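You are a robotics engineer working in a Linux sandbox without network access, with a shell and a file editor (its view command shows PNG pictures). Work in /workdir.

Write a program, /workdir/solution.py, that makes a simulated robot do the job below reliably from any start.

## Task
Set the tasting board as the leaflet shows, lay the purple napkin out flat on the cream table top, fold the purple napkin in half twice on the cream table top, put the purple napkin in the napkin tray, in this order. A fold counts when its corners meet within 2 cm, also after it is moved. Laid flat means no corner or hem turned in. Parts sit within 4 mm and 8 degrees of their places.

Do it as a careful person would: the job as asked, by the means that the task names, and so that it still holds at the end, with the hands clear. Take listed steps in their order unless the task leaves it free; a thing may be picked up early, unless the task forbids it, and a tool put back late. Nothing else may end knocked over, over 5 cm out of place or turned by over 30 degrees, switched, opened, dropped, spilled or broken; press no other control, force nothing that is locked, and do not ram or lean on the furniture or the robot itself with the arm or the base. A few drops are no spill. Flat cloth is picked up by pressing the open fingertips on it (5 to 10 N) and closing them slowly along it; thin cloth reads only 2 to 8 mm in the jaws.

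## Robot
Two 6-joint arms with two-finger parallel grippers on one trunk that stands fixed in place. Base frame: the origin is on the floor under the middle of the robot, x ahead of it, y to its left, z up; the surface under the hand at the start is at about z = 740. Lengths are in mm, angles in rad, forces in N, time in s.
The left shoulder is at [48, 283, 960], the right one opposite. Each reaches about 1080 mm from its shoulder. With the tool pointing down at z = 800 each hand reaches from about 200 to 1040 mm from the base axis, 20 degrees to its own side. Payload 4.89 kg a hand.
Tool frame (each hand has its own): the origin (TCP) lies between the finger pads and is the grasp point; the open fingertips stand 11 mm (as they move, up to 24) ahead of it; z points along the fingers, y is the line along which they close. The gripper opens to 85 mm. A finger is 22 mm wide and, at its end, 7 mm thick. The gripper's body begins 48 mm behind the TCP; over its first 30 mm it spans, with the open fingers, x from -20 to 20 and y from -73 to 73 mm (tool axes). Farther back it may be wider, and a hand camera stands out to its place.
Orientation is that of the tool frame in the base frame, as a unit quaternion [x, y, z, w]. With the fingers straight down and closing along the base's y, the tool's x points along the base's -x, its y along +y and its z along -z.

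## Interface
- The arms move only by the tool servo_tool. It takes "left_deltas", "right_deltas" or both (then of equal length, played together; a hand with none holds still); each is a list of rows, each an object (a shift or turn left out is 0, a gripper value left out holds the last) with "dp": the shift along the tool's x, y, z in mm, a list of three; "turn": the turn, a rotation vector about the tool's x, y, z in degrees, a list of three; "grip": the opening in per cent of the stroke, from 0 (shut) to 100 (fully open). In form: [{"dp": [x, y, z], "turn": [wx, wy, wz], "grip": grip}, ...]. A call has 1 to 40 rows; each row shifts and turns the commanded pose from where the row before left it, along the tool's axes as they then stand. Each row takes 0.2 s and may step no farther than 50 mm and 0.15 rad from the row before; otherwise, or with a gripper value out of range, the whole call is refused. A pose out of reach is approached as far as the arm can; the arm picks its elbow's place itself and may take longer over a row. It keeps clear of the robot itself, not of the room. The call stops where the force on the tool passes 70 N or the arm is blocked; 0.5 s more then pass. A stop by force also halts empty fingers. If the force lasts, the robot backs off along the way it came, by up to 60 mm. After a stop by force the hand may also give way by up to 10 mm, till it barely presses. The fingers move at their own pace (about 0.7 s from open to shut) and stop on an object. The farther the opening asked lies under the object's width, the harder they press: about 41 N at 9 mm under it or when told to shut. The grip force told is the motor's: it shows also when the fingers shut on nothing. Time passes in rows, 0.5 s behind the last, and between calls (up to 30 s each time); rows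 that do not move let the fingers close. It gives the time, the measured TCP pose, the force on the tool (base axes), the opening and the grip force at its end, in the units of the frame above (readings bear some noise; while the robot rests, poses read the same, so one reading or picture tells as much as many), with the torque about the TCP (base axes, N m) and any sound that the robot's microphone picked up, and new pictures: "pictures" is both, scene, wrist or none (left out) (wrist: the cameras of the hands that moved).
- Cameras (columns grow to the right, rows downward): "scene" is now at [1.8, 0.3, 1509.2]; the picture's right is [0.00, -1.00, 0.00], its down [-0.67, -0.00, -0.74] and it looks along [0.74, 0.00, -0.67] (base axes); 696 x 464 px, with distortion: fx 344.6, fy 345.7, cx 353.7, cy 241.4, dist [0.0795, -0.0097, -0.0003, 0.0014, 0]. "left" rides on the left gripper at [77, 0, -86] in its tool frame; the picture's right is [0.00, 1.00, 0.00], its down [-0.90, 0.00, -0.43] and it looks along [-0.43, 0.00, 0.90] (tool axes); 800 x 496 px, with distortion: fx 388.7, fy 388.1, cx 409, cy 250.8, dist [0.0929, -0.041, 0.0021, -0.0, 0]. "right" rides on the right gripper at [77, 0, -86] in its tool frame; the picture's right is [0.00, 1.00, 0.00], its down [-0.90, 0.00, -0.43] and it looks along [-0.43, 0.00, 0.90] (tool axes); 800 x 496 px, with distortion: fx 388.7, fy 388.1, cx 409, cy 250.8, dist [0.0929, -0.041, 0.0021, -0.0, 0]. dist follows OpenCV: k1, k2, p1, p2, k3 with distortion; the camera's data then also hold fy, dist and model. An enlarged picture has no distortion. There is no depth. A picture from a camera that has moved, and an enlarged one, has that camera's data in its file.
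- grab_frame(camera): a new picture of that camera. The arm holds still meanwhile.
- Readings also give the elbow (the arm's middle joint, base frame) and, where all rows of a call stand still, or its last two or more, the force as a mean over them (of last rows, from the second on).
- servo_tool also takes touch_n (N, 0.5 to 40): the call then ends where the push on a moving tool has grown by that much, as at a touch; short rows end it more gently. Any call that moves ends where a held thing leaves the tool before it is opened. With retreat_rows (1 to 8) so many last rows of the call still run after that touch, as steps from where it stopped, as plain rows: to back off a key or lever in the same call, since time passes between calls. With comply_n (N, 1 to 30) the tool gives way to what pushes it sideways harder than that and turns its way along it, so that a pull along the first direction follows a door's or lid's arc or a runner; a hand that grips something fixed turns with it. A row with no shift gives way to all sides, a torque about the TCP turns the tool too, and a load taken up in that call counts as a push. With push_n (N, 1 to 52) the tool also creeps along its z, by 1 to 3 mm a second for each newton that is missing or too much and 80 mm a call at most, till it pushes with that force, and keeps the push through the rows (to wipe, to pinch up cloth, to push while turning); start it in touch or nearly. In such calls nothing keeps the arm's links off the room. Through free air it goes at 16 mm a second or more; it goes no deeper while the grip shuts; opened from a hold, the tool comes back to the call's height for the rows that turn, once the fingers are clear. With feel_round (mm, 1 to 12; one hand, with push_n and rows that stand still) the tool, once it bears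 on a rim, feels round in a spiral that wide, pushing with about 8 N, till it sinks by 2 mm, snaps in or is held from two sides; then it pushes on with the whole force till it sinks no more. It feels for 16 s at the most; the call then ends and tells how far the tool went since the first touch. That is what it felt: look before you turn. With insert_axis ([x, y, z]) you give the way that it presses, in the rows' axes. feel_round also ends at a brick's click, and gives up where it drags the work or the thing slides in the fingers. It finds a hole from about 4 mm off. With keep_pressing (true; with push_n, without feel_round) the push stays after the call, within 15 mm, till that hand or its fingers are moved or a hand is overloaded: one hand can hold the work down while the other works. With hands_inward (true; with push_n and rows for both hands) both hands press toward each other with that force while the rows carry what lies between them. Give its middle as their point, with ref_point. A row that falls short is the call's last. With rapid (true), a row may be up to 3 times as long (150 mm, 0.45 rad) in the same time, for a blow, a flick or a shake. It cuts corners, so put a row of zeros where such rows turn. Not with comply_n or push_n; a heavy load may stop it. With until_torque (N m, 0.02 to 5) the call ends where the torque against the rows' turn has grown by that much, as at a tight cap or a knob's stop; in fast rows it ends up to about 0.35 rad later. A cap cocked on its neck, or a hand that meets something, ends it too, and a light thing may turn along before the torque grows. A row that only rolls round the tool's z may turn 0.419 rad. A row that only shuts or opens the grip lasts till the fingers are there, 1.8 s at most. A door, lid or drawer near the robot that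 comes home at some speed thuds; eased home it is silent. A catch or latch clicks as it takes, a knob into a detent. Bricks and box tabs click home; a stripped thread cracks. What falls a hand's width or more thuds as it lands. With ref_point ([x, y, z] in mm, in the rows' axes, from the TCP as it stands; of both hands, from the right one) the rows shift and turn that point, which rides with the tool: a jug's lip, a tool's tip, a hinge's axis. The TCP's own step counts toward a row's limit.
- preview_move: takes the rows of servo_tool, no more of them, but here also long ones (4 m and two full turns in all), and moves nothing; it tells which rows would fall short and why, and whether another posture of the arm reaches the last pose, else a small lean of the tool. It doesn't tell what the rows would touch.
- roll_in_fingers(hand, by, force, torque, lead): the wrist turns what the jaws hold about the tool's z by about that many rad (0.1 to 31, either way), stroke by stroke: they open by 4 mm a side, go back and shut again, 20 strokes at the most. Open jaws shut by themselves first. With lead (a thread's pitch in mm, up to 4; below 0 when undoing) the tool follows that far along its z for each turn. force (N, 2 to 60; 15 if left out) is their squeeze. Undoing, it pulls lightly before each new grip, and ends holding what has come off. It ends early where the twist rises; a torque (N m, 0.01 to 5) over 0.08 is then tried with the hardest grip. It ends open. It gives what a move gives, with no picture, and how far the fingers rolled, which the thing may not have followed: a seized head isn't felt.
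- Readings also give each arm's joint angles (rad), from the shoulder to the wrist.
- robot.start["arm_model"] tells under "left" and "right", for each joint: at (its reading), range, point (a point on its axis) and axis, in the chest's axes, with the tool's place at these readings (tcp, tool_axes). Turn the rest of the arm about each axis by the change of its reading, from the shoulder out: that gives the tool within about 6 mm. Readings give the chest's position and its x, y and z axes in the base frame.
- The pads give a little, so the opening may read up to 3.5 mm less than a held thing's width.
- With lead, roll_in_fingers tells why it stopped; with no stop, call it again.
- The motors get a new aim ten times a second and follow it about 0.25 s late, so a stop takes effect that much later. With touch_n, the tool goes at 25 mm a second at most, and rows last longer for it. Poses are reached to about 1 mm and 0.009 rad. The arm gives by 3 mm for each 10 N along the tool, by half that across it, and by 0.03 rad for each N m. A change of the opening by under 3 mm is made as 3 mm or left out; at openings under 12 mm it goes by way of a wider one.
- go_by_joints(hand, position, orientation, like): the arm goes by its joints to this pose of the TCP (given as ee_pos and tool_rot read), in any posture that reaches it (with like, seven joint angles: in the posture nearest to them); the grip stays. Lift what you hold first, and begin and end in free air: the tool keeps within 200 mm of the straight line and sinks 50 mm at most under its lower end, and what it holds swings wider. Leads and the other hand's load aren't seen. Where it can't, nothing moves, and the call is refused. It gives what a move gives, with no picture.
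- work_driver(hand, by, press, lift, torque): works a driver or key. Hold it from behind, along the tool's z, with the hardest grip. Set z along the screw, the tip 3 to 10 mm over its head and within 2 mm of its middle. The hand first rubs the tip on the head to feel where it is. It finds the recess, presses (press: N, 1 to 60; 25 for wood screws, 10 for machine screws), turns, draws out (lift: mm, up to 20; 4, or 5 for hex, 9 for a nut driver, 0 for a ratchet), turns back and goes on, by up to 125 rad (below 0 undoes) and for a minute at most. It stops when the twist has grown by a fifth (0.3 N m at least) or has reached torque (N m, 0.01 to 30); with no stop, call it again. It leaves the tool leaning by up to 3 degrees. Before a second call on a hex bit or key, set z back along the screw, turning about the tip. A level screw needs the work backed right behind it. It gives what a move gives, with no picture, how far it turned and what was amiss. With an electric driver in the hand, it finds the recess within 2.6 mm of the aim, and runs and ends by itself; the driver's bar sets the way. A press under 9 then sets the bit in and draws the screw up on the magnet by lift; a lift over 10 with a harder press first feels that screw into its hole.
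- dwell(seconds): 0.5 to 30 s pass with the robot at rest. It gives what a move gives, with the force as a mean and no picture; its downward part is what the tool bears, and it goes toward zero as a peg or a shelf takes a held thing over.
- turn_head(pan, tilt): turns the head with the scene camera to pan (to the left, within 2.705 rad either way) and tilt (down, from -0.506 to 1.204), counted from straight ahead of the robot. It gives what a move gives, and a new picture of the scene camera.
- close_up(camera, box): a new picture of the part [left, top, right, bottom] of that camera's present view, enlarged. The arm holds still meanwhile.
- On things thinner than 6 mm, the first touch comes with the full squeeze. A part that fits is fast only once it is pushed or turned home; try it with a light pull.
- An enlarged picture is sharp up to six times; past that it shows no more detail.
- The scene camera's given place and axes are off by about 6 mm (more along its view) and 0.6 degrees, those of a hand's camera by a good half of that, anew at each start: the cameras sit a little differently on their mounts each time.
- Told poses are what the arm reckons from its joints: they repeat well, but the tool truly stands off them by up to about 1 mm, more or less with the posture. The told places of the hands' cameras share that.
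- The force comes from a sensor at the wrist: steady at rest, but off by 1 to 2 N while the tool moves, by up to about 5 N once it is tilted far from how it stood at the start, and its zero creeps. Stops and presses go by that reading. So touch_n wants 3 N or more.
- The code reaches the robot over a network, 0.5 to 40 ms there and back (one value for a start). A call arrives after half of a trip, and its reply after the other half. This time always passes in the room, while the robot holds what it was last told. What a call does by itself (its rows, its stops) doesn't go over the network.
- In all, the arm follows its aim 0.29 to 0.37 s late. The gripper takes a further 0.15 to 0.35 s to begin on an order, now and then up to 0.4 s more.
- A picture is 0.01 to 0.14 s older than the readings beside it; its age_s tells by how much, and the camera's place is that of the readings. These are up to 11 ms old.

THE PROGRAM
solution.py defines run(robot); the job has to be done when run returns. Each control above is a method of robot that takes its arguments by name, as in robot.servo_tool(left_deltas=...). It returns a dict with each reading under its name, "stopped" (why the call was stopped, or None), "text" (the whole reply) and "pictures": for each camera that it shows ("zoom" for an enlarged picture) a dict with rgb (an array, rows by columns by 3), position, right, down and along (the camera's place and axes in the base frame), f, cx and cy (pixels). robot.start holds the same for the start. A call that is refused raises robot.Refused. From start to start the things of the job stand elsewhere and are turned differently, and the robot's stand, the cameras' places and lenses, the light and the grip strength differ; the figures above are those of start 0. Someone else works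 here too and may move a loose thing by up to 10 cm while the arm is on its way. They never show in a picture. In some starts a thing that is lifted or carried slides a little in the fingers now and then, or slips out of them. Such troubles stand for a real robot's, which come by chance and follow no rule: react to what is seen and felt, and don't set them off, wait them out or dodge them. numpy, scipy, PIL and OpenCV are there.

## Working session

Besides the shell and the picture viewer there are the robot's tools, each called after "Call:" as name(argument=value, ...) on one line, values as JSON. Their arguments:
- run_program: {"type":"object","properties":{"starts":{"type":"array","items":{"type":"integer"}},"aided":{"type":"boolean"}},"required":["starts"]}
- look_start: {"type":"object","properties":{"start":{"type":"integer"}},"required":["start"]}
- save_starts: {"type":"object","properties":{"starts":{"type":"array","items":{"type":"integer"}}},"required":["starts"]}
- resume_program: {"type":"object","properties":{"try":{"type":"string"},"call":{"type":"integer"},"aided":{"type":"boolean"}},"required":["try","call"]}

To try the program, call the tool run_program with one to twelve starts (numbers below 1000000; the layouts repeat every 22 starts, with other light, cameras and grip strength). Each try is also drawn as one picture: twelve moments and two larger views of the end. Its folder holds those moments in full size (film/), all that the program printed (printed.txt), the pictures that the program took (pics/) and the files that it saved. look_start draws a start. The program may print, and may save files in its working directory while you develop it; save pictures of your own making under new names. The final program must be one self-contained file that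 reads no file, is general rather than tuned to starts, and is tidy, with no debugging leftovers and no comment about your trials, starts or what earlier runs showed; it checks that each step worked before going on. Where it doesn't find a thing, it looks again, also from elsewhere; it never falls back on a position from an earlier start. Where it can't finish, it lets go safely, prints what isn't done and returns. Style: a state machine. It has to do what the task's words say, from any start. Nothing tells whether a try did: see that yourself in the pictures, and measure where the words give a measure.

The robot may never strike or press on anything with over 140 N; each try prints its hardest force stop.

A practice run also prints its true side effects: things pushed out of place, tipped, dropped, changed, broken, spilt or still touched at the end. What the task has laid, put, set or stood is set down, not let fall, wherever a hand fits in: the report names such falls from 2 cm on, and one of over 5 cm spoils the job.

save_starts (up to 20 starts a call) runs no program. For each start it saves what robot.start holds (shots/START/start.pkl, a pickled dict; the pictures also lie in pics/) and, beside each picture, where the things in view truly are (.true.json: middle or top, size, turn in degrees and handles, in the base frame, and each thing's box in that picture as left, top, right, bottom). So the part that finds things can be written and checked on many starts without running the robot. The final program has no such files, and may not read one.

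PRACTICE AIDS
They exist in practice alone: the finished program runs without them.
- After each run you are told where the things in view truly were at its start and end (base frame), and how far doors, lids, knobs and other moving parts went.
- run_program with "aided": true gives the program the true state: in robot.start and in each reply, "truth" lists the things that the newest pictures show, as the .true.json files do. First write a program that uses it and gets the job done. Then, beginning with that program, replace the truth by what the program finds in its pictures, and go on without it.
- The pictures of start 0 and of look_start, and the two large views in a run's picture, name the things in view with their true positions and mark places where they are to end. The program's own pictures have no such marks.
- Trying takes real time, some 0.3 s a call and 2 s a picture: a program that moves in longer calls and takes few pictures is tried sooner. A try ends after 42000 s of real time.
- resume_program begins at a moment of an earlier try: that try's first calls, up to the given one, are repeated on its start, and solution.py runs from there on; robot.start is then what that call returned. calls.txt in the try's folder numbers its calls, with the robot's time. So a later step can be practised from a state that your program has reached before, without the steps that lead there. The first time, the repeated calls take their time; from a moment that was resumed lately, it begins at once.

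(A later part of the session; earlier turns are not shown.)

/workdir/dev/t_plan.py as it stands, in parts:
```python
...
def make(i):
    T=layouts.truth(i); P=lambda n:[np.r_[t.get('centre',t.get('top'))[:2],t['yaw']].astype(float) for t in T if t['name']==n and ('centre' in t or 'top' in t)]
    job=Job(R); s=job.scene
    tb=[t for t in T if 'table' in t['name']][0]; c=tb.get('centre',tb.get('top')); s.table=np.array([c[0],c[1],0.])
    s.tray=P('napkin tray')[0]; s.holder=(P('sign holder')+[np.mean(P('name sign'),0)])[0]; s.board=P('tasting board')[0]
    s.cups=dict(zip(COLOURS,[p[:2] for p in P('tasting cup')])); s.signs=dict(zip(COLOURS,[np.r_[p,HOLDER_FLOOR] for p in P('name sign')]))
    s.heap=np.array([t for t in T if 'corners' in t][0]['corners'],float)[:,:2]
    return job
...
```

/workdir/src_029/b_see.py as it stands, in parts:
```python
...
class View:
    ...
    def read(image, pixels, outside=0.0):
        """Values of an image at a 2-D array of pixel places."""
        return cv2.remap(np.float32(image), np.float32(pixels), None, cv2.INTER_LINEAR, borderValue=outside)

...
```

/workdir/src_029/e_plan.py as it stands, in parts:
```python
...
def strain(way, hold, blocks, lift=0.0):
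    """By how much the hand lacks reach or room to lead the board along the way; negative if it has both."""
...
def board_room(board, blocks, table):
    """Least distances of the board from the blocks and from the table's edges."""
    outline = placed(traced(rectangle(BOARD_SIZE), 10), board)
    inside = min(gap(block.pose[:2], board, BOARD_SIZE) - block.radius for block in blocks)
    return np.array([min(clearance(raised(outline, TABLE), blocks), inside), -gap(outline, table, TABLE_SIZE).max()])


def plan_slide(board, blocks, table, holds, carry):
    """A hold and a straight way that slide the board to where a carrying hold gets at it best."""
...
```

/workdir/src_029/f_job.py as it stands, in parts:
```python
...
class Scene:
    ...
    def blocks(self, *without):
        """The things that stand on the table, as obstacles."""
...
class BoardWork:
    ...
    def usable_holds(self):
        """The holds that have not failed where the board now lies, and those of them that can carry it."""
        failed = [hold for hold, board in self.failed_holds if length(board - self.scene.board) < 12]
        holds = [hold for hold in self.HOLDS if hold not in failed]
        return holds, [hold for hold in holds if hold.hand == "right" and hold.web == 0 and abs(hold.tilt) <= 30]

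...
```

View /workdir/runs/030_start331/film.png

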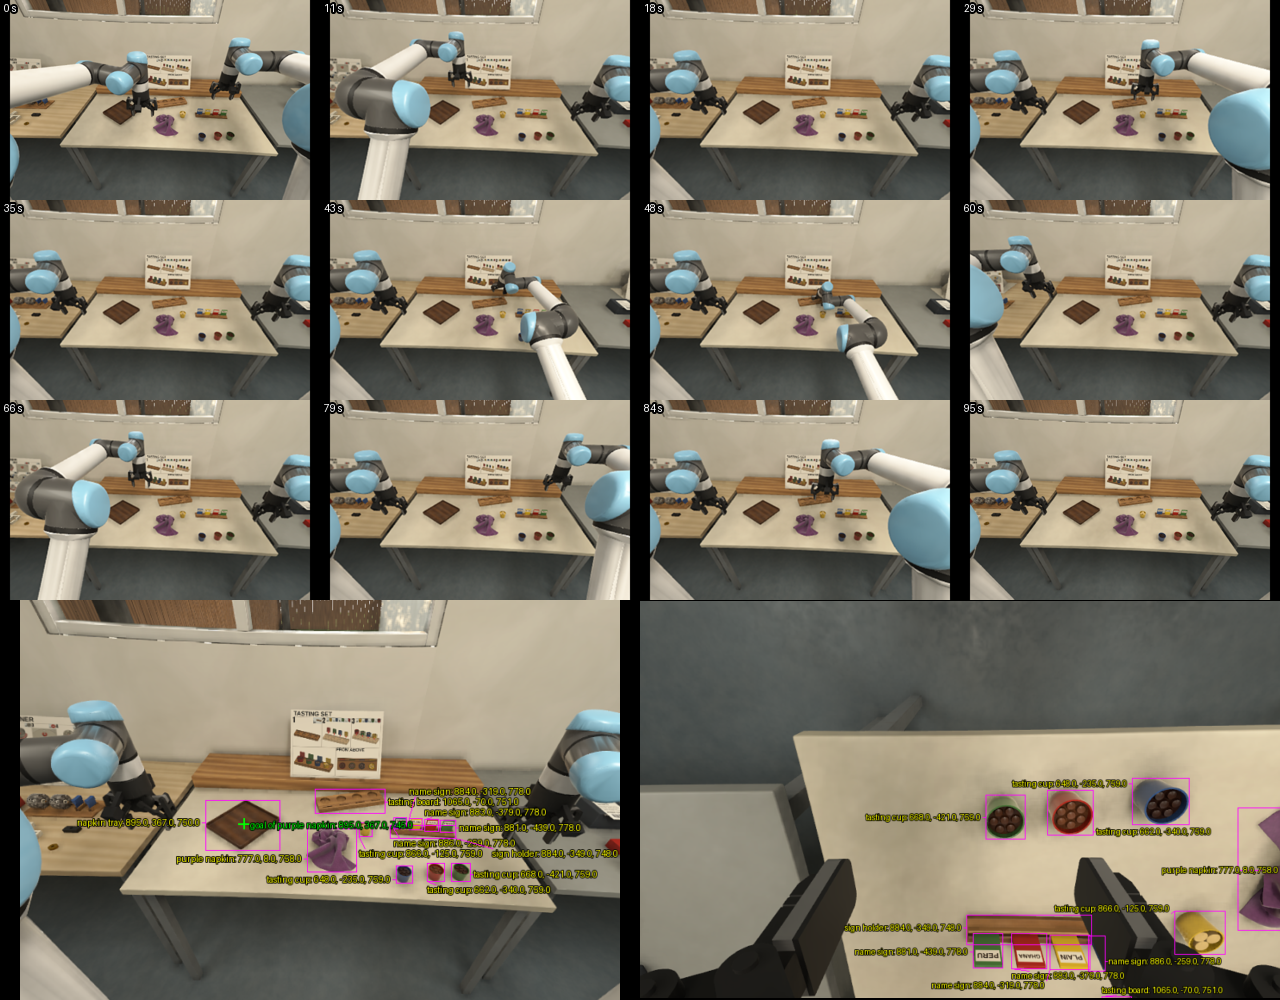

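```bash
cd /workdir/dev; cat > /tmp/p1.py <<'E'
import sys; sys.path.insert(0,'/workdir/dev')
exec(open('/workdir/dev/t_plan.py').read().split("if __name__")[0])
job=make(1); s=job.scene; s.board=np.array([1063.7,-72.1,105.5])
holds,carry=job.usable_holds(); blocks=s.blocks('board')
print(board_room(s.board,blocks,s.table))
L=sorted((round(strain([s.board],h,blocks),1),tuple(h)) for h in holds)
print(L[:14])
print([(round(strain([s.board],h,blocks,90),1),tuple(h)) for h in carry])
print(plan_slide(s.board,blocks,s.table,holds,carry))
for b in blocks: print(b)
E
python3 /tmp/p1.py; cd ../runs/030_start331; cat calls.txt | sed -n 22,30p; ls pics | sed -n 1,40p
```

```text
[112.4   2.9]
[(np.float64(5.5), ('right', -75.0, -45)), (np.float64(6.1), ('left', 141.0, -45)), (np.float64(8.0), ('right', -141.0, -45)), (np.float64(8.4), ('right', 0.0, -45)), (np.float64(15.5), ('left', 141.0, -38)), (np.float64(17.3), ('right', 75.0, -45)), (np.float64(19.4), ('right', -75.0, -38)), (np.float64(21.9), ('right', -141.0, -38)), (np.float64(22.1), ('right', 0.0, -38)), (np.float64(30.0), ('right', 141.0, -45)), (np.float64(30.8), ('right', 75.0, -38)), (np.float64(31.3), ('left', 141.0, -30)), (np.float64(40.4), ('right', -75.0, -30)), (np.float64(43.0), ('right', -141.0, -30))]
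[(np.float64(170.4), ('right', 0.0, 0)), (np.float64(219.4), ('right', 0.0, 10)), (np.float64(123.8), ('right', 0.0, -10)), (np.float64(268.5), ('right', 0.0, 20)), (np.float64(80.9), ('right', 0.0, -20)), (np.float64(314.1), ('right', 0.0, 30)), (np.float64(45.8), ('right', 0.0, -30))]
None
Block(pose=array([ 895.,  367., -124.]), size=(210.0, 210.0), radius=0, top=760.0)
Block(pose=array([ 884., -349.,  -92.]), size=(240.0, 50.0), radius=0, top=756.0)
Block(pose=array([ 662., -340.,    0.]), size=(0, 0), radius=24.0, top=780.0)
Block(pose=array([ 668., -421.,    0.]), size=(0, 0), radius=24.0, top=780.0)
Block(pose=array([ 648., -235.,    0.]), size=(0, 0), radius=24.0, top=780.0)
Block(pose=array([ 866., -125.,    0.]), size=(0, 0), radius=24.0, top=780.0)
Block(pose=array([ 883., -379.,  -92.,  748.]), size=(40.0, 5.0), radius=0, top=np.float64(808.0))
Block(pose=array([ 881., -439.,  -92.,  748.]), size=(40.0, 5.0), radius=0, top=np.float64(808.0))
Block(pose=array([ 886., -259.,  -92.,  748.]), size=(40.0, 5.0), radius=0, top=np.float64(808.0))
Block(pose=array([ 884., -319.,  -92.,  748.]), size=(40.0, 5.0), radius=0, top=np.float64(808.0))
Block(pose=array([769.9,  -3.9,  80.3]), size=(157.35818481445312, 171.8007354736328), radius=0, top=806.0)
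22 35.6 s close_up
23 43.0 s servo_tool
24 44.9 s servo_tool
25 46.5 s servo_tool
26 48.2 s servo_tool
27 50.9 s servo_tool
28 52.6 s servo_tool
29 53.7 s servo_tool
30 58.0 s servo_tool
000_left.json
000_left.png
000_right.json
000_right.png
000_scene.json
000_scene.png
004_left.json
004_left.png
006_left.json
006_left.png
009_left.json
009_left.png
011_left.json
011_left.png
015_right.json
015_right.png
017_right.json
017_right.png
020_right.json
020_right.png
023_right.json
023_right.png
026_scene.json
026_scene.png
027_zoom.json
027_zoom.png
028_zoom.json
028_zoom.png
031_right.json
031_right.png
042_left.json
042_left.png
044_left.json
044_left.png
047_left.json
047_left.png
049_left.json
049_left.png
053_right.json
053_right.png
```

```bash
cd /workdir; grep -H END runs/030_*/log.txt; python3 dev/fold1.py 030; python3 dev/fold2.py 030; for s in 314 336 319 342 300 191 353 357 364 368 370; do echo $s $(grep STATE runs/030_start$s/log.txt | awk '{print $2}' | sed -n '/make_room/,$p' | grep -v inspect | tr '\n' ' '); done
```

```text
runs/030_start191/log.txt:END 4106.86
runs/030_start300/log.txt:END 3711.49
runs/030_start314/log.txt:END 4646.42
runs/030_start319/log.txt:END 4027.47
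runs/030_start331/log.txt:END 366.97
runs/030_start336/log.txt:END 3968.78
runs/030_start342/log.txt:END 3718.1
runs/030_start353/log.txt:END 3801.69
runs/030_start357/log.txt:END 3894.38
runs/030_start364/log.txt:END 3828.05
runs/030_start368/log.txt:END 3615.09
runs/030_start370/log.txt:END 3916.51
030_start191 z [-9 12] x [-14 -12] scoop near dy [-1 -2] far dx [0 0] | hem 292 293 288 | L [2 5 1] R [1 4 1] [5 4] area 1.01 [0.5 0. ]
030_start300 z [-7 -8] x [-13 -14] scoop near dy [0 1] far dx [0 0] | hem 288 287 289 | L [-6  0  5] R [-3  2  1] [8 4] area 0.99 [3.4 3.7]
030_start314 z [-3 -5] x [-17 -16] scoop near dy [0 0] far dx [0 0] | hem 289 289 289 | L [ 1 -3  1] R [ 2 -2  0] [3 3] area 1.01 [-0.7  1.4]
030_start319 z [-7  6] x [-17 -15] scoop near dy [-1 -1] far dx [0 0] | hem 295 295 288 | L [3 5 1] R [-1 -1  0] [6 1] area 1.02 [-4.6 -2.5] [-0.2  0.2]
030_start336 z [-7  3] x [-15 -16] scoop near dy [0 0] far dx [0 0] | hem 296 296 289 | L [5 1 0] R [-1 -1  2] [5 2] area 1.01 [-2.6  0.9]
030_start342 z [-8  8] x [-17 -12] scoop near dy [-1 -2] far dx [0 0] | hem 293 294 289 | L [6 0 1] R [-1  2  1] [6 2] area 1.0 [-0.4  0. ]
030_start353 z [-7  7] x [-16 -12] scoop near dy [ 0 -2] far dx [0 0] | hem 292 294 287 | L [4 1 1] R [-3 -4  0] [4 5] area 1.01 [-1.6  2.5]
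030_start357 z [-7  7] x [-16 -14] scoop near dy [-1 -2] far dx [0 0] | hem 292 293 290 | L [3 2 1] R [0 3 1] [4 3] area 1.0 [-1.6  1.6]
030_start364 z [-7  4] x [-16 -18] scoop near dy [-1  0] far dx [0 0] | hem 293 292 289 | L [ 2 -2  0] R [-3 -4  0] [3 5] area 0.99 [0.3 3. ]
030_start368 z [-7  7] x [-16 -13] scoop near dy [ 0 -3] far dx [0 1] | hem 292 295 292 | L [2 5 1] R [1 1 0] [5 1] area 1.01 [ 0.7 -2. ]
030_start370 z [-8  2] x [-17 -19] scoop near dy [-1  0] far dx [0 0] | hem 294 293 287 | L [ 4 -2  0] R [ 1 -1  0] [4 1] area 0.99 [-0.6  0.1]
030_start191 top-bottom [2.  3.5] max 7 | [146.7 143.7] [146.5 148.1] 3.12 1.86 [2.9 3.1 0.7 0.8]  [1.9 0.6]
030_start300 top-bottom [-7.5  0.5] max 13 | [141.6 148.4] [147.7 145.2] 5.79 3.18 [5.8 1.5 2.3 3.1]  [ 5.4 -1.5]
030_start314 top-bottom [4. 1.] max 6 | [140.1 144.7] [145.9 148.3] 3.03 1.64 [0.8 3.  2.5 0.3]  [2.9 1.3]
030_start319 top-bottom [3.5 0.5] max 8 | [145.8 146.2] [148.4 150.9] 4.68 1.69 [0.7 1.6 4.7 1. ]  [1.6 0.6]
030_start336 top-bottom [-2.  1.] max 9 | [146.3 146.6] [146.6 148.5] 4.0 1.79 [2.1 4.  2.1 0.3]  [ 2.6 -2. ]
030_start342 top-bottom [-3.5 -1.5] max 9 | [144.2 146.4] [146.5 146.9] 3.5 1.88 [1.3 2.8 1.3 3.5]  [4.  1.1]
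030_start353 top-bottom [-0.5  1. ] max 7 | [142.4 143. ] [147.  150.2] 3.51 1.91 [2.6 3.5 0.4 1.2]  [ 4.1 -3. ]
030_start357 top-bottom [-4.   0.5] max 8 | [139.4 144. ] [144.5 147.7] 3.21 1.26 [2.  3.2 1.5 1.7]  [4.9 3.5]
030_start364 top-bottom [0.5 3.5] max 6 | [142.1 141.2] [146.3 147.5] 3.06 1.19 [2.4 3.1 0.6 1.3]  [ 7.1 -1.8] [4.9 2.2]
030_start368 top-bottom [-4.5  1.5] max 9 | [144.2 146.9] [147.8 150. ] 2.79 1.29 [1.  2.  2.8 2.5]  [2.4 3.8]
030_start370 top-bottom [-2.5  1. ] max 6 | [143.9 143.6] [145.4 149.5] 3.55 1.21 [2.5 3.6 1.9 0.2]  [5.7 0.9]
[-1.31818182  1.13636364  3.36363636] [-2.   1.   2.5] [3.41968052 1.33298894 1.50892661]
314 make_room make_room spread straighten_hem spread straighten_hem spread lay_out spread lay_out press_tips fold_once turn_strip fold_again turn_square stow check_tray tidy_up tidy_up
336 make_room make_room spread straighten_hem spread straighten_hem spread lay_out press_tips fold_once turn_strip fold_again turn_square stow check_tray tidy_up tidy_up
319 make_room spread straighten_hem spread lay_out draw_back press_tips fold_once turn_strip fold_again turn_square stow check_tray tidy_up
342 make_room spread straighten_hem spread lay_out press_tips fold_once turn_strip fold_again turn_square stow check_tray tidy_up
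300 make_room spread straighten_hem spread straighten_hem spread lay_out spread straighten_hem press_tips fold_once turn_strip fold_again turn_square stow check_tray tidy_up
191 make_room make_room spread straighten_hem spread lay_out press_tips fold_once turn_strip fold_again turn_square stow check_tray tidy_up tidy_up
353 make_room spread straighten_hem spread lay_out press_tips draw_back fold_once turn_strip fold_again turn_square stow check_tray tidy_up
357 make_room spread straighten_hem spread lay_out press_tips fold_once turn_strip fold_again turn_square stow check_tray tidy_up
364 make_room spread straighten_hem spread lay_out press_tips fold_once turn_strip fold_again turn_square stow check_tray tidy_up
368 make_room spread straighten_hem spread lay_out press_tips draw_back fold_once turn_strip fold_again turn_square stow check_tray tidy_up
370 make_room make_room make_room make_room make_room spread straighten_hem spread lay_out press_tips fold_once turn_strip fold_again turn_square stow check_tray tidy_up tidy_up tidy_up tidy_up
```

```bash
cd /workdir; for s in 314 336 319 342 300 191 353 357 364 368 370; do echo == $s; grep -E "STATE|NAP|SHEET" runs/030_start$s/log.txt | grep -B3 -A0 -E "STATE (press_tips|fold_once)" | grep -v "^--" | grep -v inspect| cut -c1-200; done
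```

```text
== 314
   NAP look [[884, 118, 741], [877, -165, 741], [586, -166, 741], [590, 125, 741]] 0.98 751.0
SHEET [293.3 292.1] [282.7 287.7] 4.95 4.98 [3.9 0.5 3.8 5. ] area 1.0
STATE press_tips
   NAP look [[882, 122, 741], [878, -166, 741], [586, -166, 741], [590, 125, 741]] 0.98 747.0
SHEET [293.5 292.9] [287.2 287.7] 4.81 5.03 [4.8 0.3 3.8 4.8] area 1.01
STATE fold_once
== 336
   NAP look [[589, 130, 741], [598, -161, 751], [884, -164, 741], [886, 120, 741]] 0.97 751.0
SHEET [298.3 292.2] [284.2 292.8] 8.38 9.77 [5.2 0.9 8.4 2.6] area 1.0
STATE press_tips
   NAP look [[580, 120, 741], [584, -175, 751], [876, -176, 741], [876, 113, 741]] 0.99 751.0
SHEET [297.4 294.4] [286.9 293.8] 4.96 8.91 [5.  0.5 3.2 1.5] area 1.01
STATE fold_once
== 319
   NAP look [[603, 217, 741], [615, -71, 751], [901, -77, 741], [897, 209, 741]] 0.99 751.0
SHEET [298.5 296.4] [290.4 290. ] 9.62 8.76 [9.6 0.3 8.9 3.4] area 1.01
STATE press_tips
   NAP look [[598, 211, 741], [606, -83, 752], [898, -81, 741], [892, 207, 741]] 0.98 752.0
SHEET [297.2 298.4] [292.6 293.7] 8.95 8.6 [9.  0.4 3.7 4.1] area 1.02
STATE fold_once
== 342
   NAP look [[582, 120, 741], [602, -164, 751], [867, -171, 756], [875, 114, 741]] 0.96 756.0
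SHEET [294.8 282.4] [281.1 292.1] 12.92 6.13 [ 5.1  0.4 12.9  1.5] area 0.99
STATE press_tips
   NAP look [[582, 120, 741], [591, -173, 752], [876, -173, 751], [874, 114, 741]] 0.97 753.0
SHEET [293.1 296.1] [282.1 292.5] 4.87 7.67 [4.4 0.  4.9 0.9] area 1.0
STATE fold_once
== 300
   NAP look [[599, 139, 741], [592, -151, 741], [878, -163, 741], [875, 116, 750]] 0.94 758.0
SHEET [281.7 285. ] [278.8 292.2] 4.19 7.81 [3.6 4.2 4.  1.6] area 0.97
STATE press_tips
   NAP look [[598, 139, 741], [592, -151, 741], [879, -163, 741], [888, 128, 742]] 0.97 749.0
SHEET [288.2 286.3] [293.4 291.1] 3.87 4.36 [3.8 3.8 3.9 1.6] area 0.99
STATE fold_once
== 191
   NAP look [[585, 156, 741], [597, -131, 757], [874, -143, 745], [880, 143, 741]] 0.97 757.0
SHEET [293.2 291.4] [285.5 291.4] 11.54 5.33 [ 3.6  0.9 11.5  2.3] area 1.0
STATE press_tips
   NAP look [[579, 150, 741], [583, -143, 752], [870, -149, 743], [873, 139, 741]] 0.98 752.0
SHEET [292.3 293.7] [287.1 293.6] 4.48 5.41 [4.  0.2 4.5 3.4] area 1.01
STATE fold_once
== 353
   NAP look [[582, 146, 741], [602, -138, 750], [881, -142, 741], [875, 143, 741]] 0.98 750.0
SHEET [295.3 292.9] [287.1 292.4] 12.94 6.69 [ 6.1  0.3 12.9  4.6] area 1.0
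STATE press_tips
   NAP look [[603, 131, 741], [615, -161, 752], [905, -153, 741], [895, 133, 741]] 0.98 752.0
SHEET [296.4 294.6] [288.4 293.2] 7.49 8.43 [7.5 0.6 4.4 4.3] area 1.01
STATE fold_once
== 357
   NAP look [[573, 135, 741], [601, -149, 750], [877, -146, 748], [867, 137, 741]] 0.97 754.0
SHEET [295.7 286.1] [282.  290.9] 12.72 4.65 [ 7.7  0.1 12.7  3.5] area 0.99
STATE press_tips
   NAP look [[573, 135, 741], [590, -158, 752], [877, -150, 744], [867, 137, 741]] 0.97 752.0
SHEET [295.7 293.1] [284.8 291.8] 8.4 7.48 [8.4 0.1 4.6 1.8] area 1.0
STATE fold_once
== 364
   NAP look [[585, 119, 741], [599, -165, 751], [877, -171, 741], [876, 113, 741]] 0.97 751.0
SHEET [289.6 289.6] [277.5 291.3] 12.79 6.57 [ 4.1  0.5 12.8  4.8] area 0.98
STATE press_tips
   NAP look [[578, 110, 741], [584, -183, 753], [874, -178, 741], [868, 110, 741]] 0.99 753.0
SHEET [290.4 292.8] [282.4 292.6] 4.8 6.8 [4.8 0.7 4.3 4.4] area 0.99
STATE fold_once
== 368
   NAP look [[575, 162, 741], [606, -120, 750], [884, -117, 744], [869, 169, 741]] 0.99 752.0
SHEET [294.4 298.4] [289.4 290. ] 12.5 9.33 [ 8.   0.4 12.5  6. ] area 1.0
STATE press_tips
   NAP look [[595, 149, 741], [620, -142, 751], [910, -127, 741], [890, 164, 741]] 1.0 751.0
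SHEET [294.3 299.6] [294.7 290.5] 8.21 8.27 [7.6 0.4 4.8 8.2] area 1.01
STATE fold_once
== 370
   NAP look [[584, 82, 741], [595, -209, 751], [878, -207, 741], [870, 75, 741]] 0.96 751.0
SHEET [287.9 290.6] [277.  292.8] 8.2 7.34 [5.4 0.9 8.2 5.3] area 0.98
STATE press_tips
   NAP look [[576, 73, 741], [586, -221, 751], [876, -212, 741], [865, 74, 741]] 0.98 751.0
SHEET [288.9 293.4] [281.6 293.6] 4.93 6.51 [4.9 0.1 3.4 4.3] area 0.99
STATE fold_once
```

```bash
cd /workdir; cat dev/tips.py; python3 dev/tips.py 030_start336 030_start319 030_start357 030_start368
```

```text
import sys,re; sys.path.insert(0,'/workdir/dev')
from runs import *
# corner crops of the looks around the first fold
tiles=[]
for run in sys.argv[1:]:
    L=open('/workdir/runs/%s/log.txt'%run).read(); R={(r['n'],r['cam']):r for r in load(run)}
    i=L.index('STATE fold_once')
    looks=[m for m in re.finditer(r' #(\d+) .*pictures.*\n\s+NAP look (\[\[.*\]\])',L)]
    k=max(j for j,m in enumerate(looks) if m.start()<i); row=[]
    for m in looks[k:k+3]:
        r=R[(int(m[1]),'left')]; v=View(pic(r['file'])); im=cv2.imread(r['file']+'.png'); c=np.array(eval(m[2]),float)
        if not row: idx=np.argsort(c[:,0])[:2]; j=idx[np.argmax(c[idx,2])]
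        p=np.int32(v.pixels(c[j])); im=cv2.copyMakeBorder(im,50,50,50,50,0)
        t=cv2.resize(im[p[1]+10:p[1]+90,p[0]+10:p[0]+90],None,fx=4,fy=4,interpolation=cv2.INTER_CUBIC)
        cv2.putText(t,run[9:]+' '+str(np.int32(c[j])),(2,14),0,.5,(0,0,255)); row.append(t)
    tiles.append(np.vstack(row))
cv2.imwrite('/tmp/s1.png',np.hstack(tiles))
```

View /tmp/s1.png

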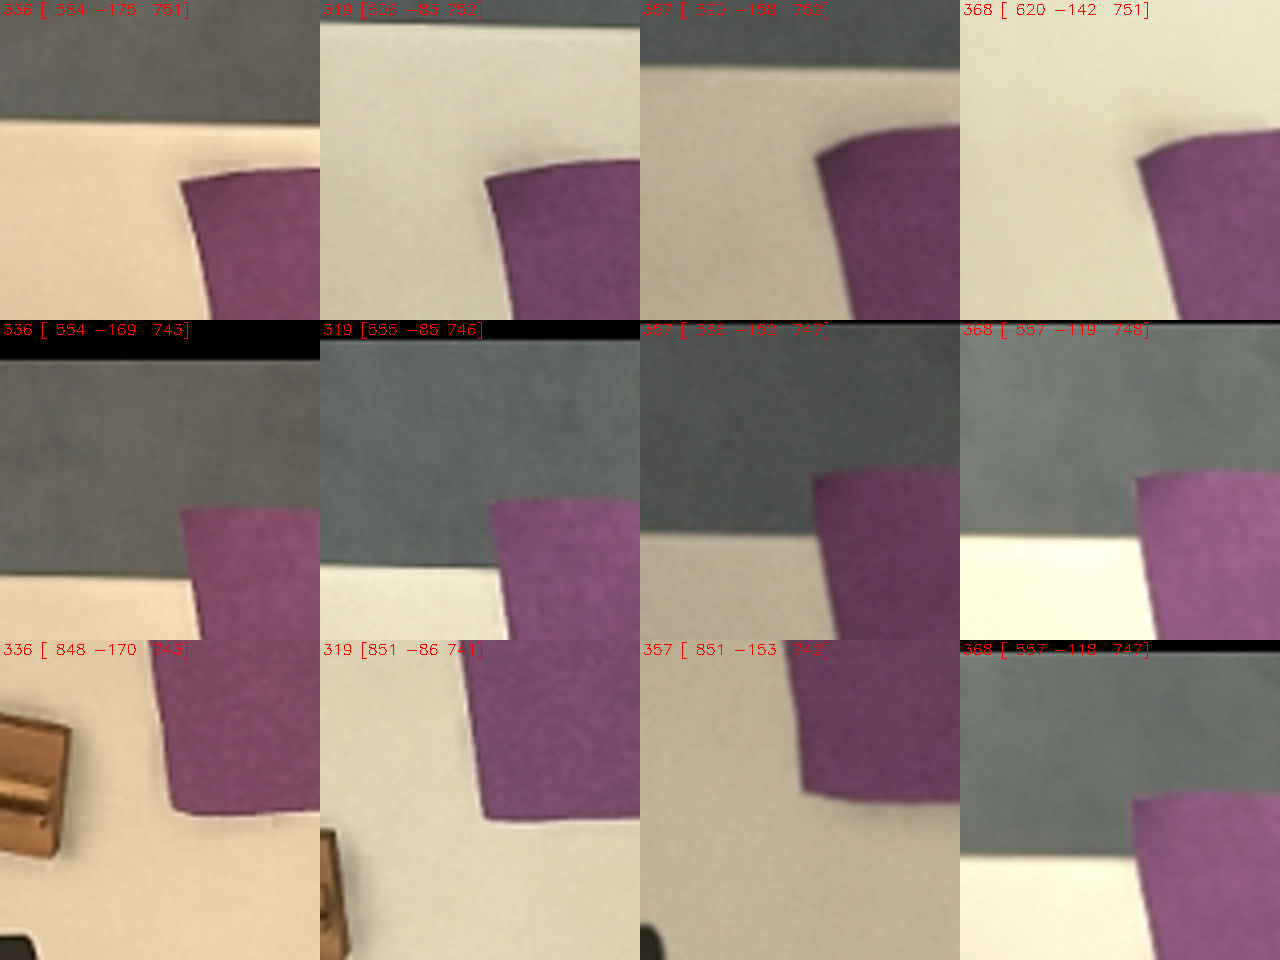

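View /workdir/runs/030_start336/film.png

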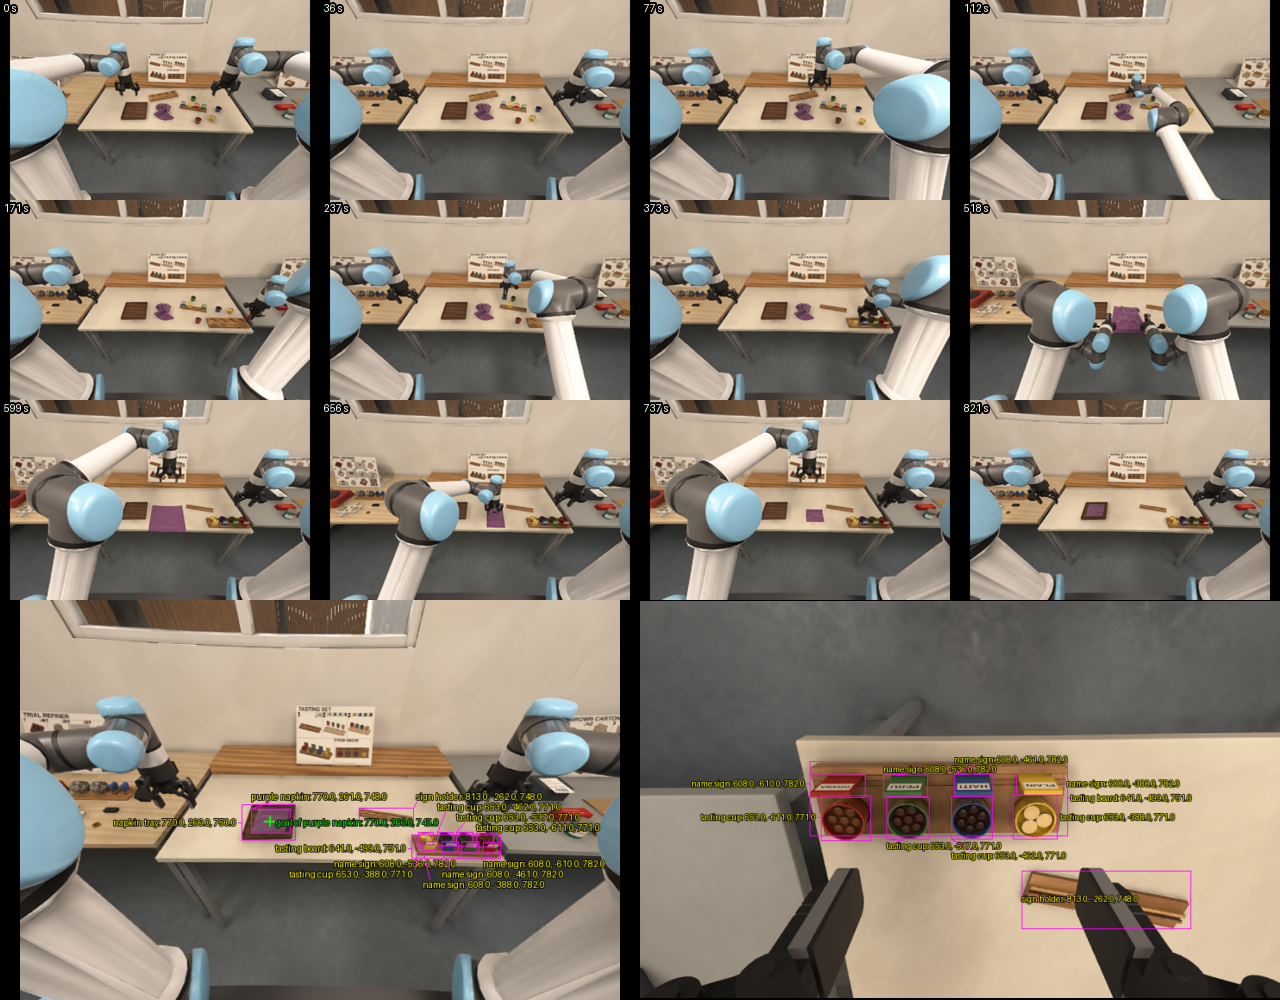

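```bash
cd /workdir; sed -n '/STATE make_room/,/STATE inspect/p' runs/030_start370/log.txt | cut -c1-200 | head -90; echo ......; sed -n '/STATE tidy_up/,$p' runs/030_start370/log.txt | cut -c1-200
```

```text
STATE make_room
LANE -75 [  0. -90.   0.]
 #218 t369.8 w1440 r[776.1, -291.8, 925.2] F[0.5, -0.8, 0.5] w85.1 g0 
 #219 t370.6 w1444 r[776.1, -292.0, 925.0] F[0.7, -0.9, 0.1] w85.1 g0 pictures 
holder Fit(pose=array([ 775.6, -290.9,  -75.3]), support=np.float64(0.9868421052631579), count=np.int64(152))
 #220 t375.3 w1458 r[779.2, -300.7, 792.1] F[-0.9, 0.6, -1.3] w36.1 g0 
 #221 t377.0 w1464 r[777.3, -300.4, 773.2] F[-0.9, 0.6, -0.5] w36.1 g0 touch_n stopped in row 1 (right hand): the force on the tool changed by as muc
 #222 t377.8 w1467 r[777.3, -300.4, 773.2] F[-0.7, 0.6, -0.6] w36.1 g0 
 #223 t378.8 w1470 r[777.5, -301.5, 797.6] F[-0.6, 0.7, -0.9] w36.1 g0 
 #224 t382.8 w1482 r[776.3, -290.7, 924.8] F[-0.4, -0.4, 0.2] w84.8 g0 
 #225 t383.6 w1486 r[776.2, -290.7, 924.8] F[-0.3, -0.9, 0.7] w84.8 g0 pictures 
holder Fit(pose=array([ 775.9, -290.8,  -75.3]), support=np.float64(0.987012987012987), count=np.int64(154))
STATE make_room
LANE -75 [  0. -90.   0.]
 #226 t385.8 w1493 r[776.3, -290.9, 924.1] F[-0.1, -1.1, 0.4] w84.8 g0 
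 #227 t386.6 w1497 r[776.3, -290.8, 924.2] F[-0.4, -0.4, 0.4] w84.8 g0 pictures 
holder Fit(pose=array([ 775.5, -290.8,  -75.3]), support=np.float64(0.974025974025974), count=np.int64(154))
 #228 t391.7 w1510 r[778.5, -300.5, 791.6] F[-0.8, 1.0, -0.6] w35.6 g0 
 #229 t393.4 w1515 r[778.1, -300.6, 773.0] F[-0.7, 0.5, -0.4] w35.6 g0 touch_n stopped in row 1 (right hand): the force on the tool changed by as muc
 #230 t394.2 w1518 r[778.1, -300.5, 773.0] F[-0.7, 0.3, -0.8] w35.6 g0 
 #231 t395.2 w1521 r[778.2, -300.5, 798.2] F[-0.9, 1.1, -1.6] w35.6 g0 
 #232 t399.2 w1530 r[775.8, -291.8, 923.9] F[-0.4, -0.9, -0.2] w85.1 g0 
 #233 t400.0 w1533 r[775.7, -291.7, 923.9] F[-0.2, -0.5, -0.2] w85.1 g0 pictures 
holder Fit(pose=array([ 775.8, -290.8,  -75.3]), support=np.float64(0.974025974025974), count=np.int64(154))
STATE make_room
LANE -75 [  0. -90.   0.]
 #234 t402.1 w1541 r[776.0, -290.5, 923.9] F[0.0, -1.1, 0.0] w85.1 g0 
 #235 t402.9 w1545 r[776.0, -290.5, 924.0] F[0.1, -1.4, 0.2] w85.1 g0 pictures 
holder Fit(pose=array([ 775.6, -290.9,  -75.3]), support=np.float64(0.9805194805194806), count=np.int64(154))
 #236 t407.6 w1559 r[777.7, -301.4, 791.6] F[-0.6, 0.9, -0.8] w36.1 g0 
 #237 t409.3 w1565 r[778.5, -300.6, 773.1] F[-0.4, 0.6, 0.0] w36.1 g0 touch_n stopped in row 1 (right hand): the force on the tool changed by as muc
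 #238 t410.1 w1567 r[778.5, -300.5, 773.1] F[0.1, 1.0, -0.4] w36.1 g0 
 #239 t411.1 w1570 r[778.5, -300.5, 798.1] F[-0.8, 1.0, -1.1] w36.1 g0 
 #240 t415.1 w1578 r[776.0, -290.7, 923.8] F[0.1, -0.5, 0.6] w85.1 g0 
 #241 t415.9 w1581 r[776.0, -290.7, 923.8] F[0.0, -0.5, 0.8] w85.1 g0 pictures 
holder Fit(pose=array([ 775.9, -291. ,  -75.3]), support=np.float64(0.974025974025974), count=np.int64(154))
STATE make_room
LANE -75 [  0. -90.   0.]
 #242 t418.0 w1587 r[776.0, -290.7, 923.8] F[0.1, -0.4, 0.6] w85.1 g0 
 #243 t418.8 w1592 r[776.0, -290.7, 923.8] F[0.2, -0.7, 0.5] w85.1 g0 pictures 
holder Fit(pose=array([ 775.9, -291. ,  -75.3]), support=np.float64(0.974025974025974), count=np.int64(154))
 #244 t423.7 w1605 r[778.4, -299.9, 791.9] F[-0.8, 0.8, -0.8] w36.4 g0 
 #245 t425.1 w1608 r[778.8, -301.4, 773.2] F[-1.4, 2.7, 2.5] w36.4 g0 touch_n 
 #246 t426.5 w1615 r[778.8, -301.5, 774.2] F[-0.7, 0.3, 5.2] w16.5 g37 
 #247 t428.7 w1629 r[778.4, -389.4, 774.3] F[0.3, 4.2, 8.9] w16.5 g37 
 #248 t430.3 w1635 r[778.3, -389.4, 774.2] F[-0.6, 0.9, -1.3] w36.4 g0 
 #249 t431.3 w1637 r[777.5, -390.4, 794.9] F[-0.2, 1.2, -1.7] w36.4 g0 
 #250 t435.3 w1644 r[775.9, -380.2, 924.1] F[0.5, 0.0, 0.0] w85.1 g0 
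 #251 t436.1 w1647 r[775.9, -380.3, 924.0] F[0.0, 0.6, -0.3] w85.1 g0 pictures 
holder Fit(pose=array([ 776.1, -379.5,  -76. ]), support=np.float64(0.9805194805194806), count=np.int64(154))
STATE make_room
LANE -70 [0. 0. 0.]
 #252 t439.2 w1658 r[560.1, -469.7, 1024.2] F[-0.2, 0.0, 0.2] w85.1 g0 
 #253 t443.7 w1672 l[655.8, -69.4, 859.5] F[0.3, -1.4, 1.0] w85.1 g0 
 #254 t445.3 w1680 l[655.7, -69.4, 859.5] F[0.4, -1.1, 0.8] w85.1 g0 pictures 
FRONT 568.28
STATE inspect
......
STATE tidy_up
 #388 t747.8 w3770 l[558.9, 469.7, 1024.3] F[0.9, -2.3, 0.6] w85.1 g0 
 #389 t750.6 w3776 r[775.5, -381.3, 922.5] F[0.1, -1.4, 0.3] w84.8 g0 
 #390 t751.5 w3779 r[775.4, -381.4, 923.0] F[-0.1, -1.1, 0.2] w85.1 g0 pictures 
holder Fit(pose=array([ 776. , -379.3,  -76. ]), support=np.float64(0.974025974025974), count=np.int64(154))
 #391 t756.5 w3792 r[778.9, -389.0, 792.5] F[-1.1, 0.4, -1.2] w36.7 g0 
 #392 t758.4 w3797 r[778.8, -389.1, 772.9] F[-0.7, 0.2, 0.3] w36.4 g0 touch_n stopped in row 1 (right hand): the force on the tool changed by as muc
 #393 t759.2 w3800 r[778.8, -389.1, 773.0] F[-0.7, 0.4, -0.3] w36.7 g0 
 #394 t760.2 w3802 r[778.5, -389.0, 797.2] F[-0.7, 0.7, -1.0] w36.7 g0 
 #395 t764.2 w3811 r[775.9, -379.5, 924.9] F[0.7, -0.5, 0.3] w85.1 g0 
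 #396 t765.0 w3814 r[775.9, -379.6, 924.9] F[0.3, -0.6, 0.0] w85.1 g0 pictures 
holder Fit(pose=array([ 776.4, -379.3,  -76. ]), support=np.float64(0.974025974025974), count=np.int64(154))
STATE tidy_up
 #397 t766.2 w3818 r[775.6, -379.7, 924.0] F[0.1, -1.1, -0.3] w85.1 g0 
 #398 t767.0 w3821 r[775.6, -379.7, 924.0] F[-0.1, -0.7, 0.3] w85.1 g0 pictures 
holder Fit(pose=array([ 776.1, -379.1,  -76. ]), support=np.float64(0.9736842105263158), count=np.int64(152))
 #399 t771.7 w3832 r[777.7, -387.8, 792.0] F[-0.7, 0.6, -0.6] w36.4 g0 
 #400 t773.4 w3837 r[779.1, -389.2, 773.0] F[-0.6, 0.8, -0.4] w36.4 g0 touch_n stopped in row 1 (right hand): the force on the tool changed by as muc
 #401 t774.2 w3839 r[779.1, -389.2, 773.0] F[-0.8, 0.5, -0.8] w36.4 g0 
 #402 t775.2 w3843 r[778.7, -389.1, 797.8] F[-0.2, 0.5, -1.3] w36.4 g0 
 #403 t779.2 w3852 r[776.2, -379.0, 924.7] F[-0.1, -0.7, -0.2] w85.1 g0 
 #404 t780.0 w3856 r[776.2, -379.1, 924.8] F[0.1, -0.9, 0.1] w85.1 g0 pictures 
holder Fit(pose=array([ 776.2, -379.2,  -76. ]), support=np.float64(0.974025974025974), count=np.int64(154))
STATE tidy_up
 #405 t781.3 w3859 r[776.4, -379.3, 923.7] F[0.1, -0.9, 0.2] w85.1 g0 
 #406 t782.1 w3863 r[776.4, -379.3, 923.7] F[0.2, -0.8, 0.2] w85.1 g0 pictures 
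holder Fit(pose=array([ 776.2, -379.5,  -76. ]), support=np.float64(0.974025974025974), count=np.int64(154))
 #407 t787.4 w3875 r[778.5, -389.5, 791.7] F[-1.2, 0.7, -0.3] w35.6 g0 
 #408 t788.8 w3878 r[779.2, -389.7, 773.1] F[-1.5, 0.7, 3.6] w35.6 g0 touch_n 
 #409 t790.2 w3883 r[779.1, -390.1, 774.4] F[-0.6, 0.7, 6.3] w16.0 g37 
 #410 t792.4 w3891 r[779.4, -302.7, 774.3] F[-0.7, -3.3, 10.2] w16.0 g37 
 #411 t794.0 w3895 r[779.3, -302.8, 774.3] F[-0.5, 0.3, -1.3] w36.4 g0 
 #412 t795.0 w3897 r[777.9, -301.7, 794.3] F[-1.2, 1.0, -1.0] w36.4 g0 
 #413 t799.0 w3907 r[775.6, -291.5, 923.9] F[0.4, -0.9, 0.2] w85.1 g0 
 #414 t799.8 w3910 r[775.6, -291.6, 923.7] F[0.4, -0.5, 0.0] w85.1 g0 pictures 
holder Fit(pose=array([ 776.5, -292. ,  -75.2]), support=np.float64(0.9805194805194806), count=np.int64(154))
STATE tidy_up
 #415 t802.3 w3917 r[560.2, -469.9, 1024.2] F[1.0, -0.4, 0.2] w85.1 g0 
END 3916.51
```

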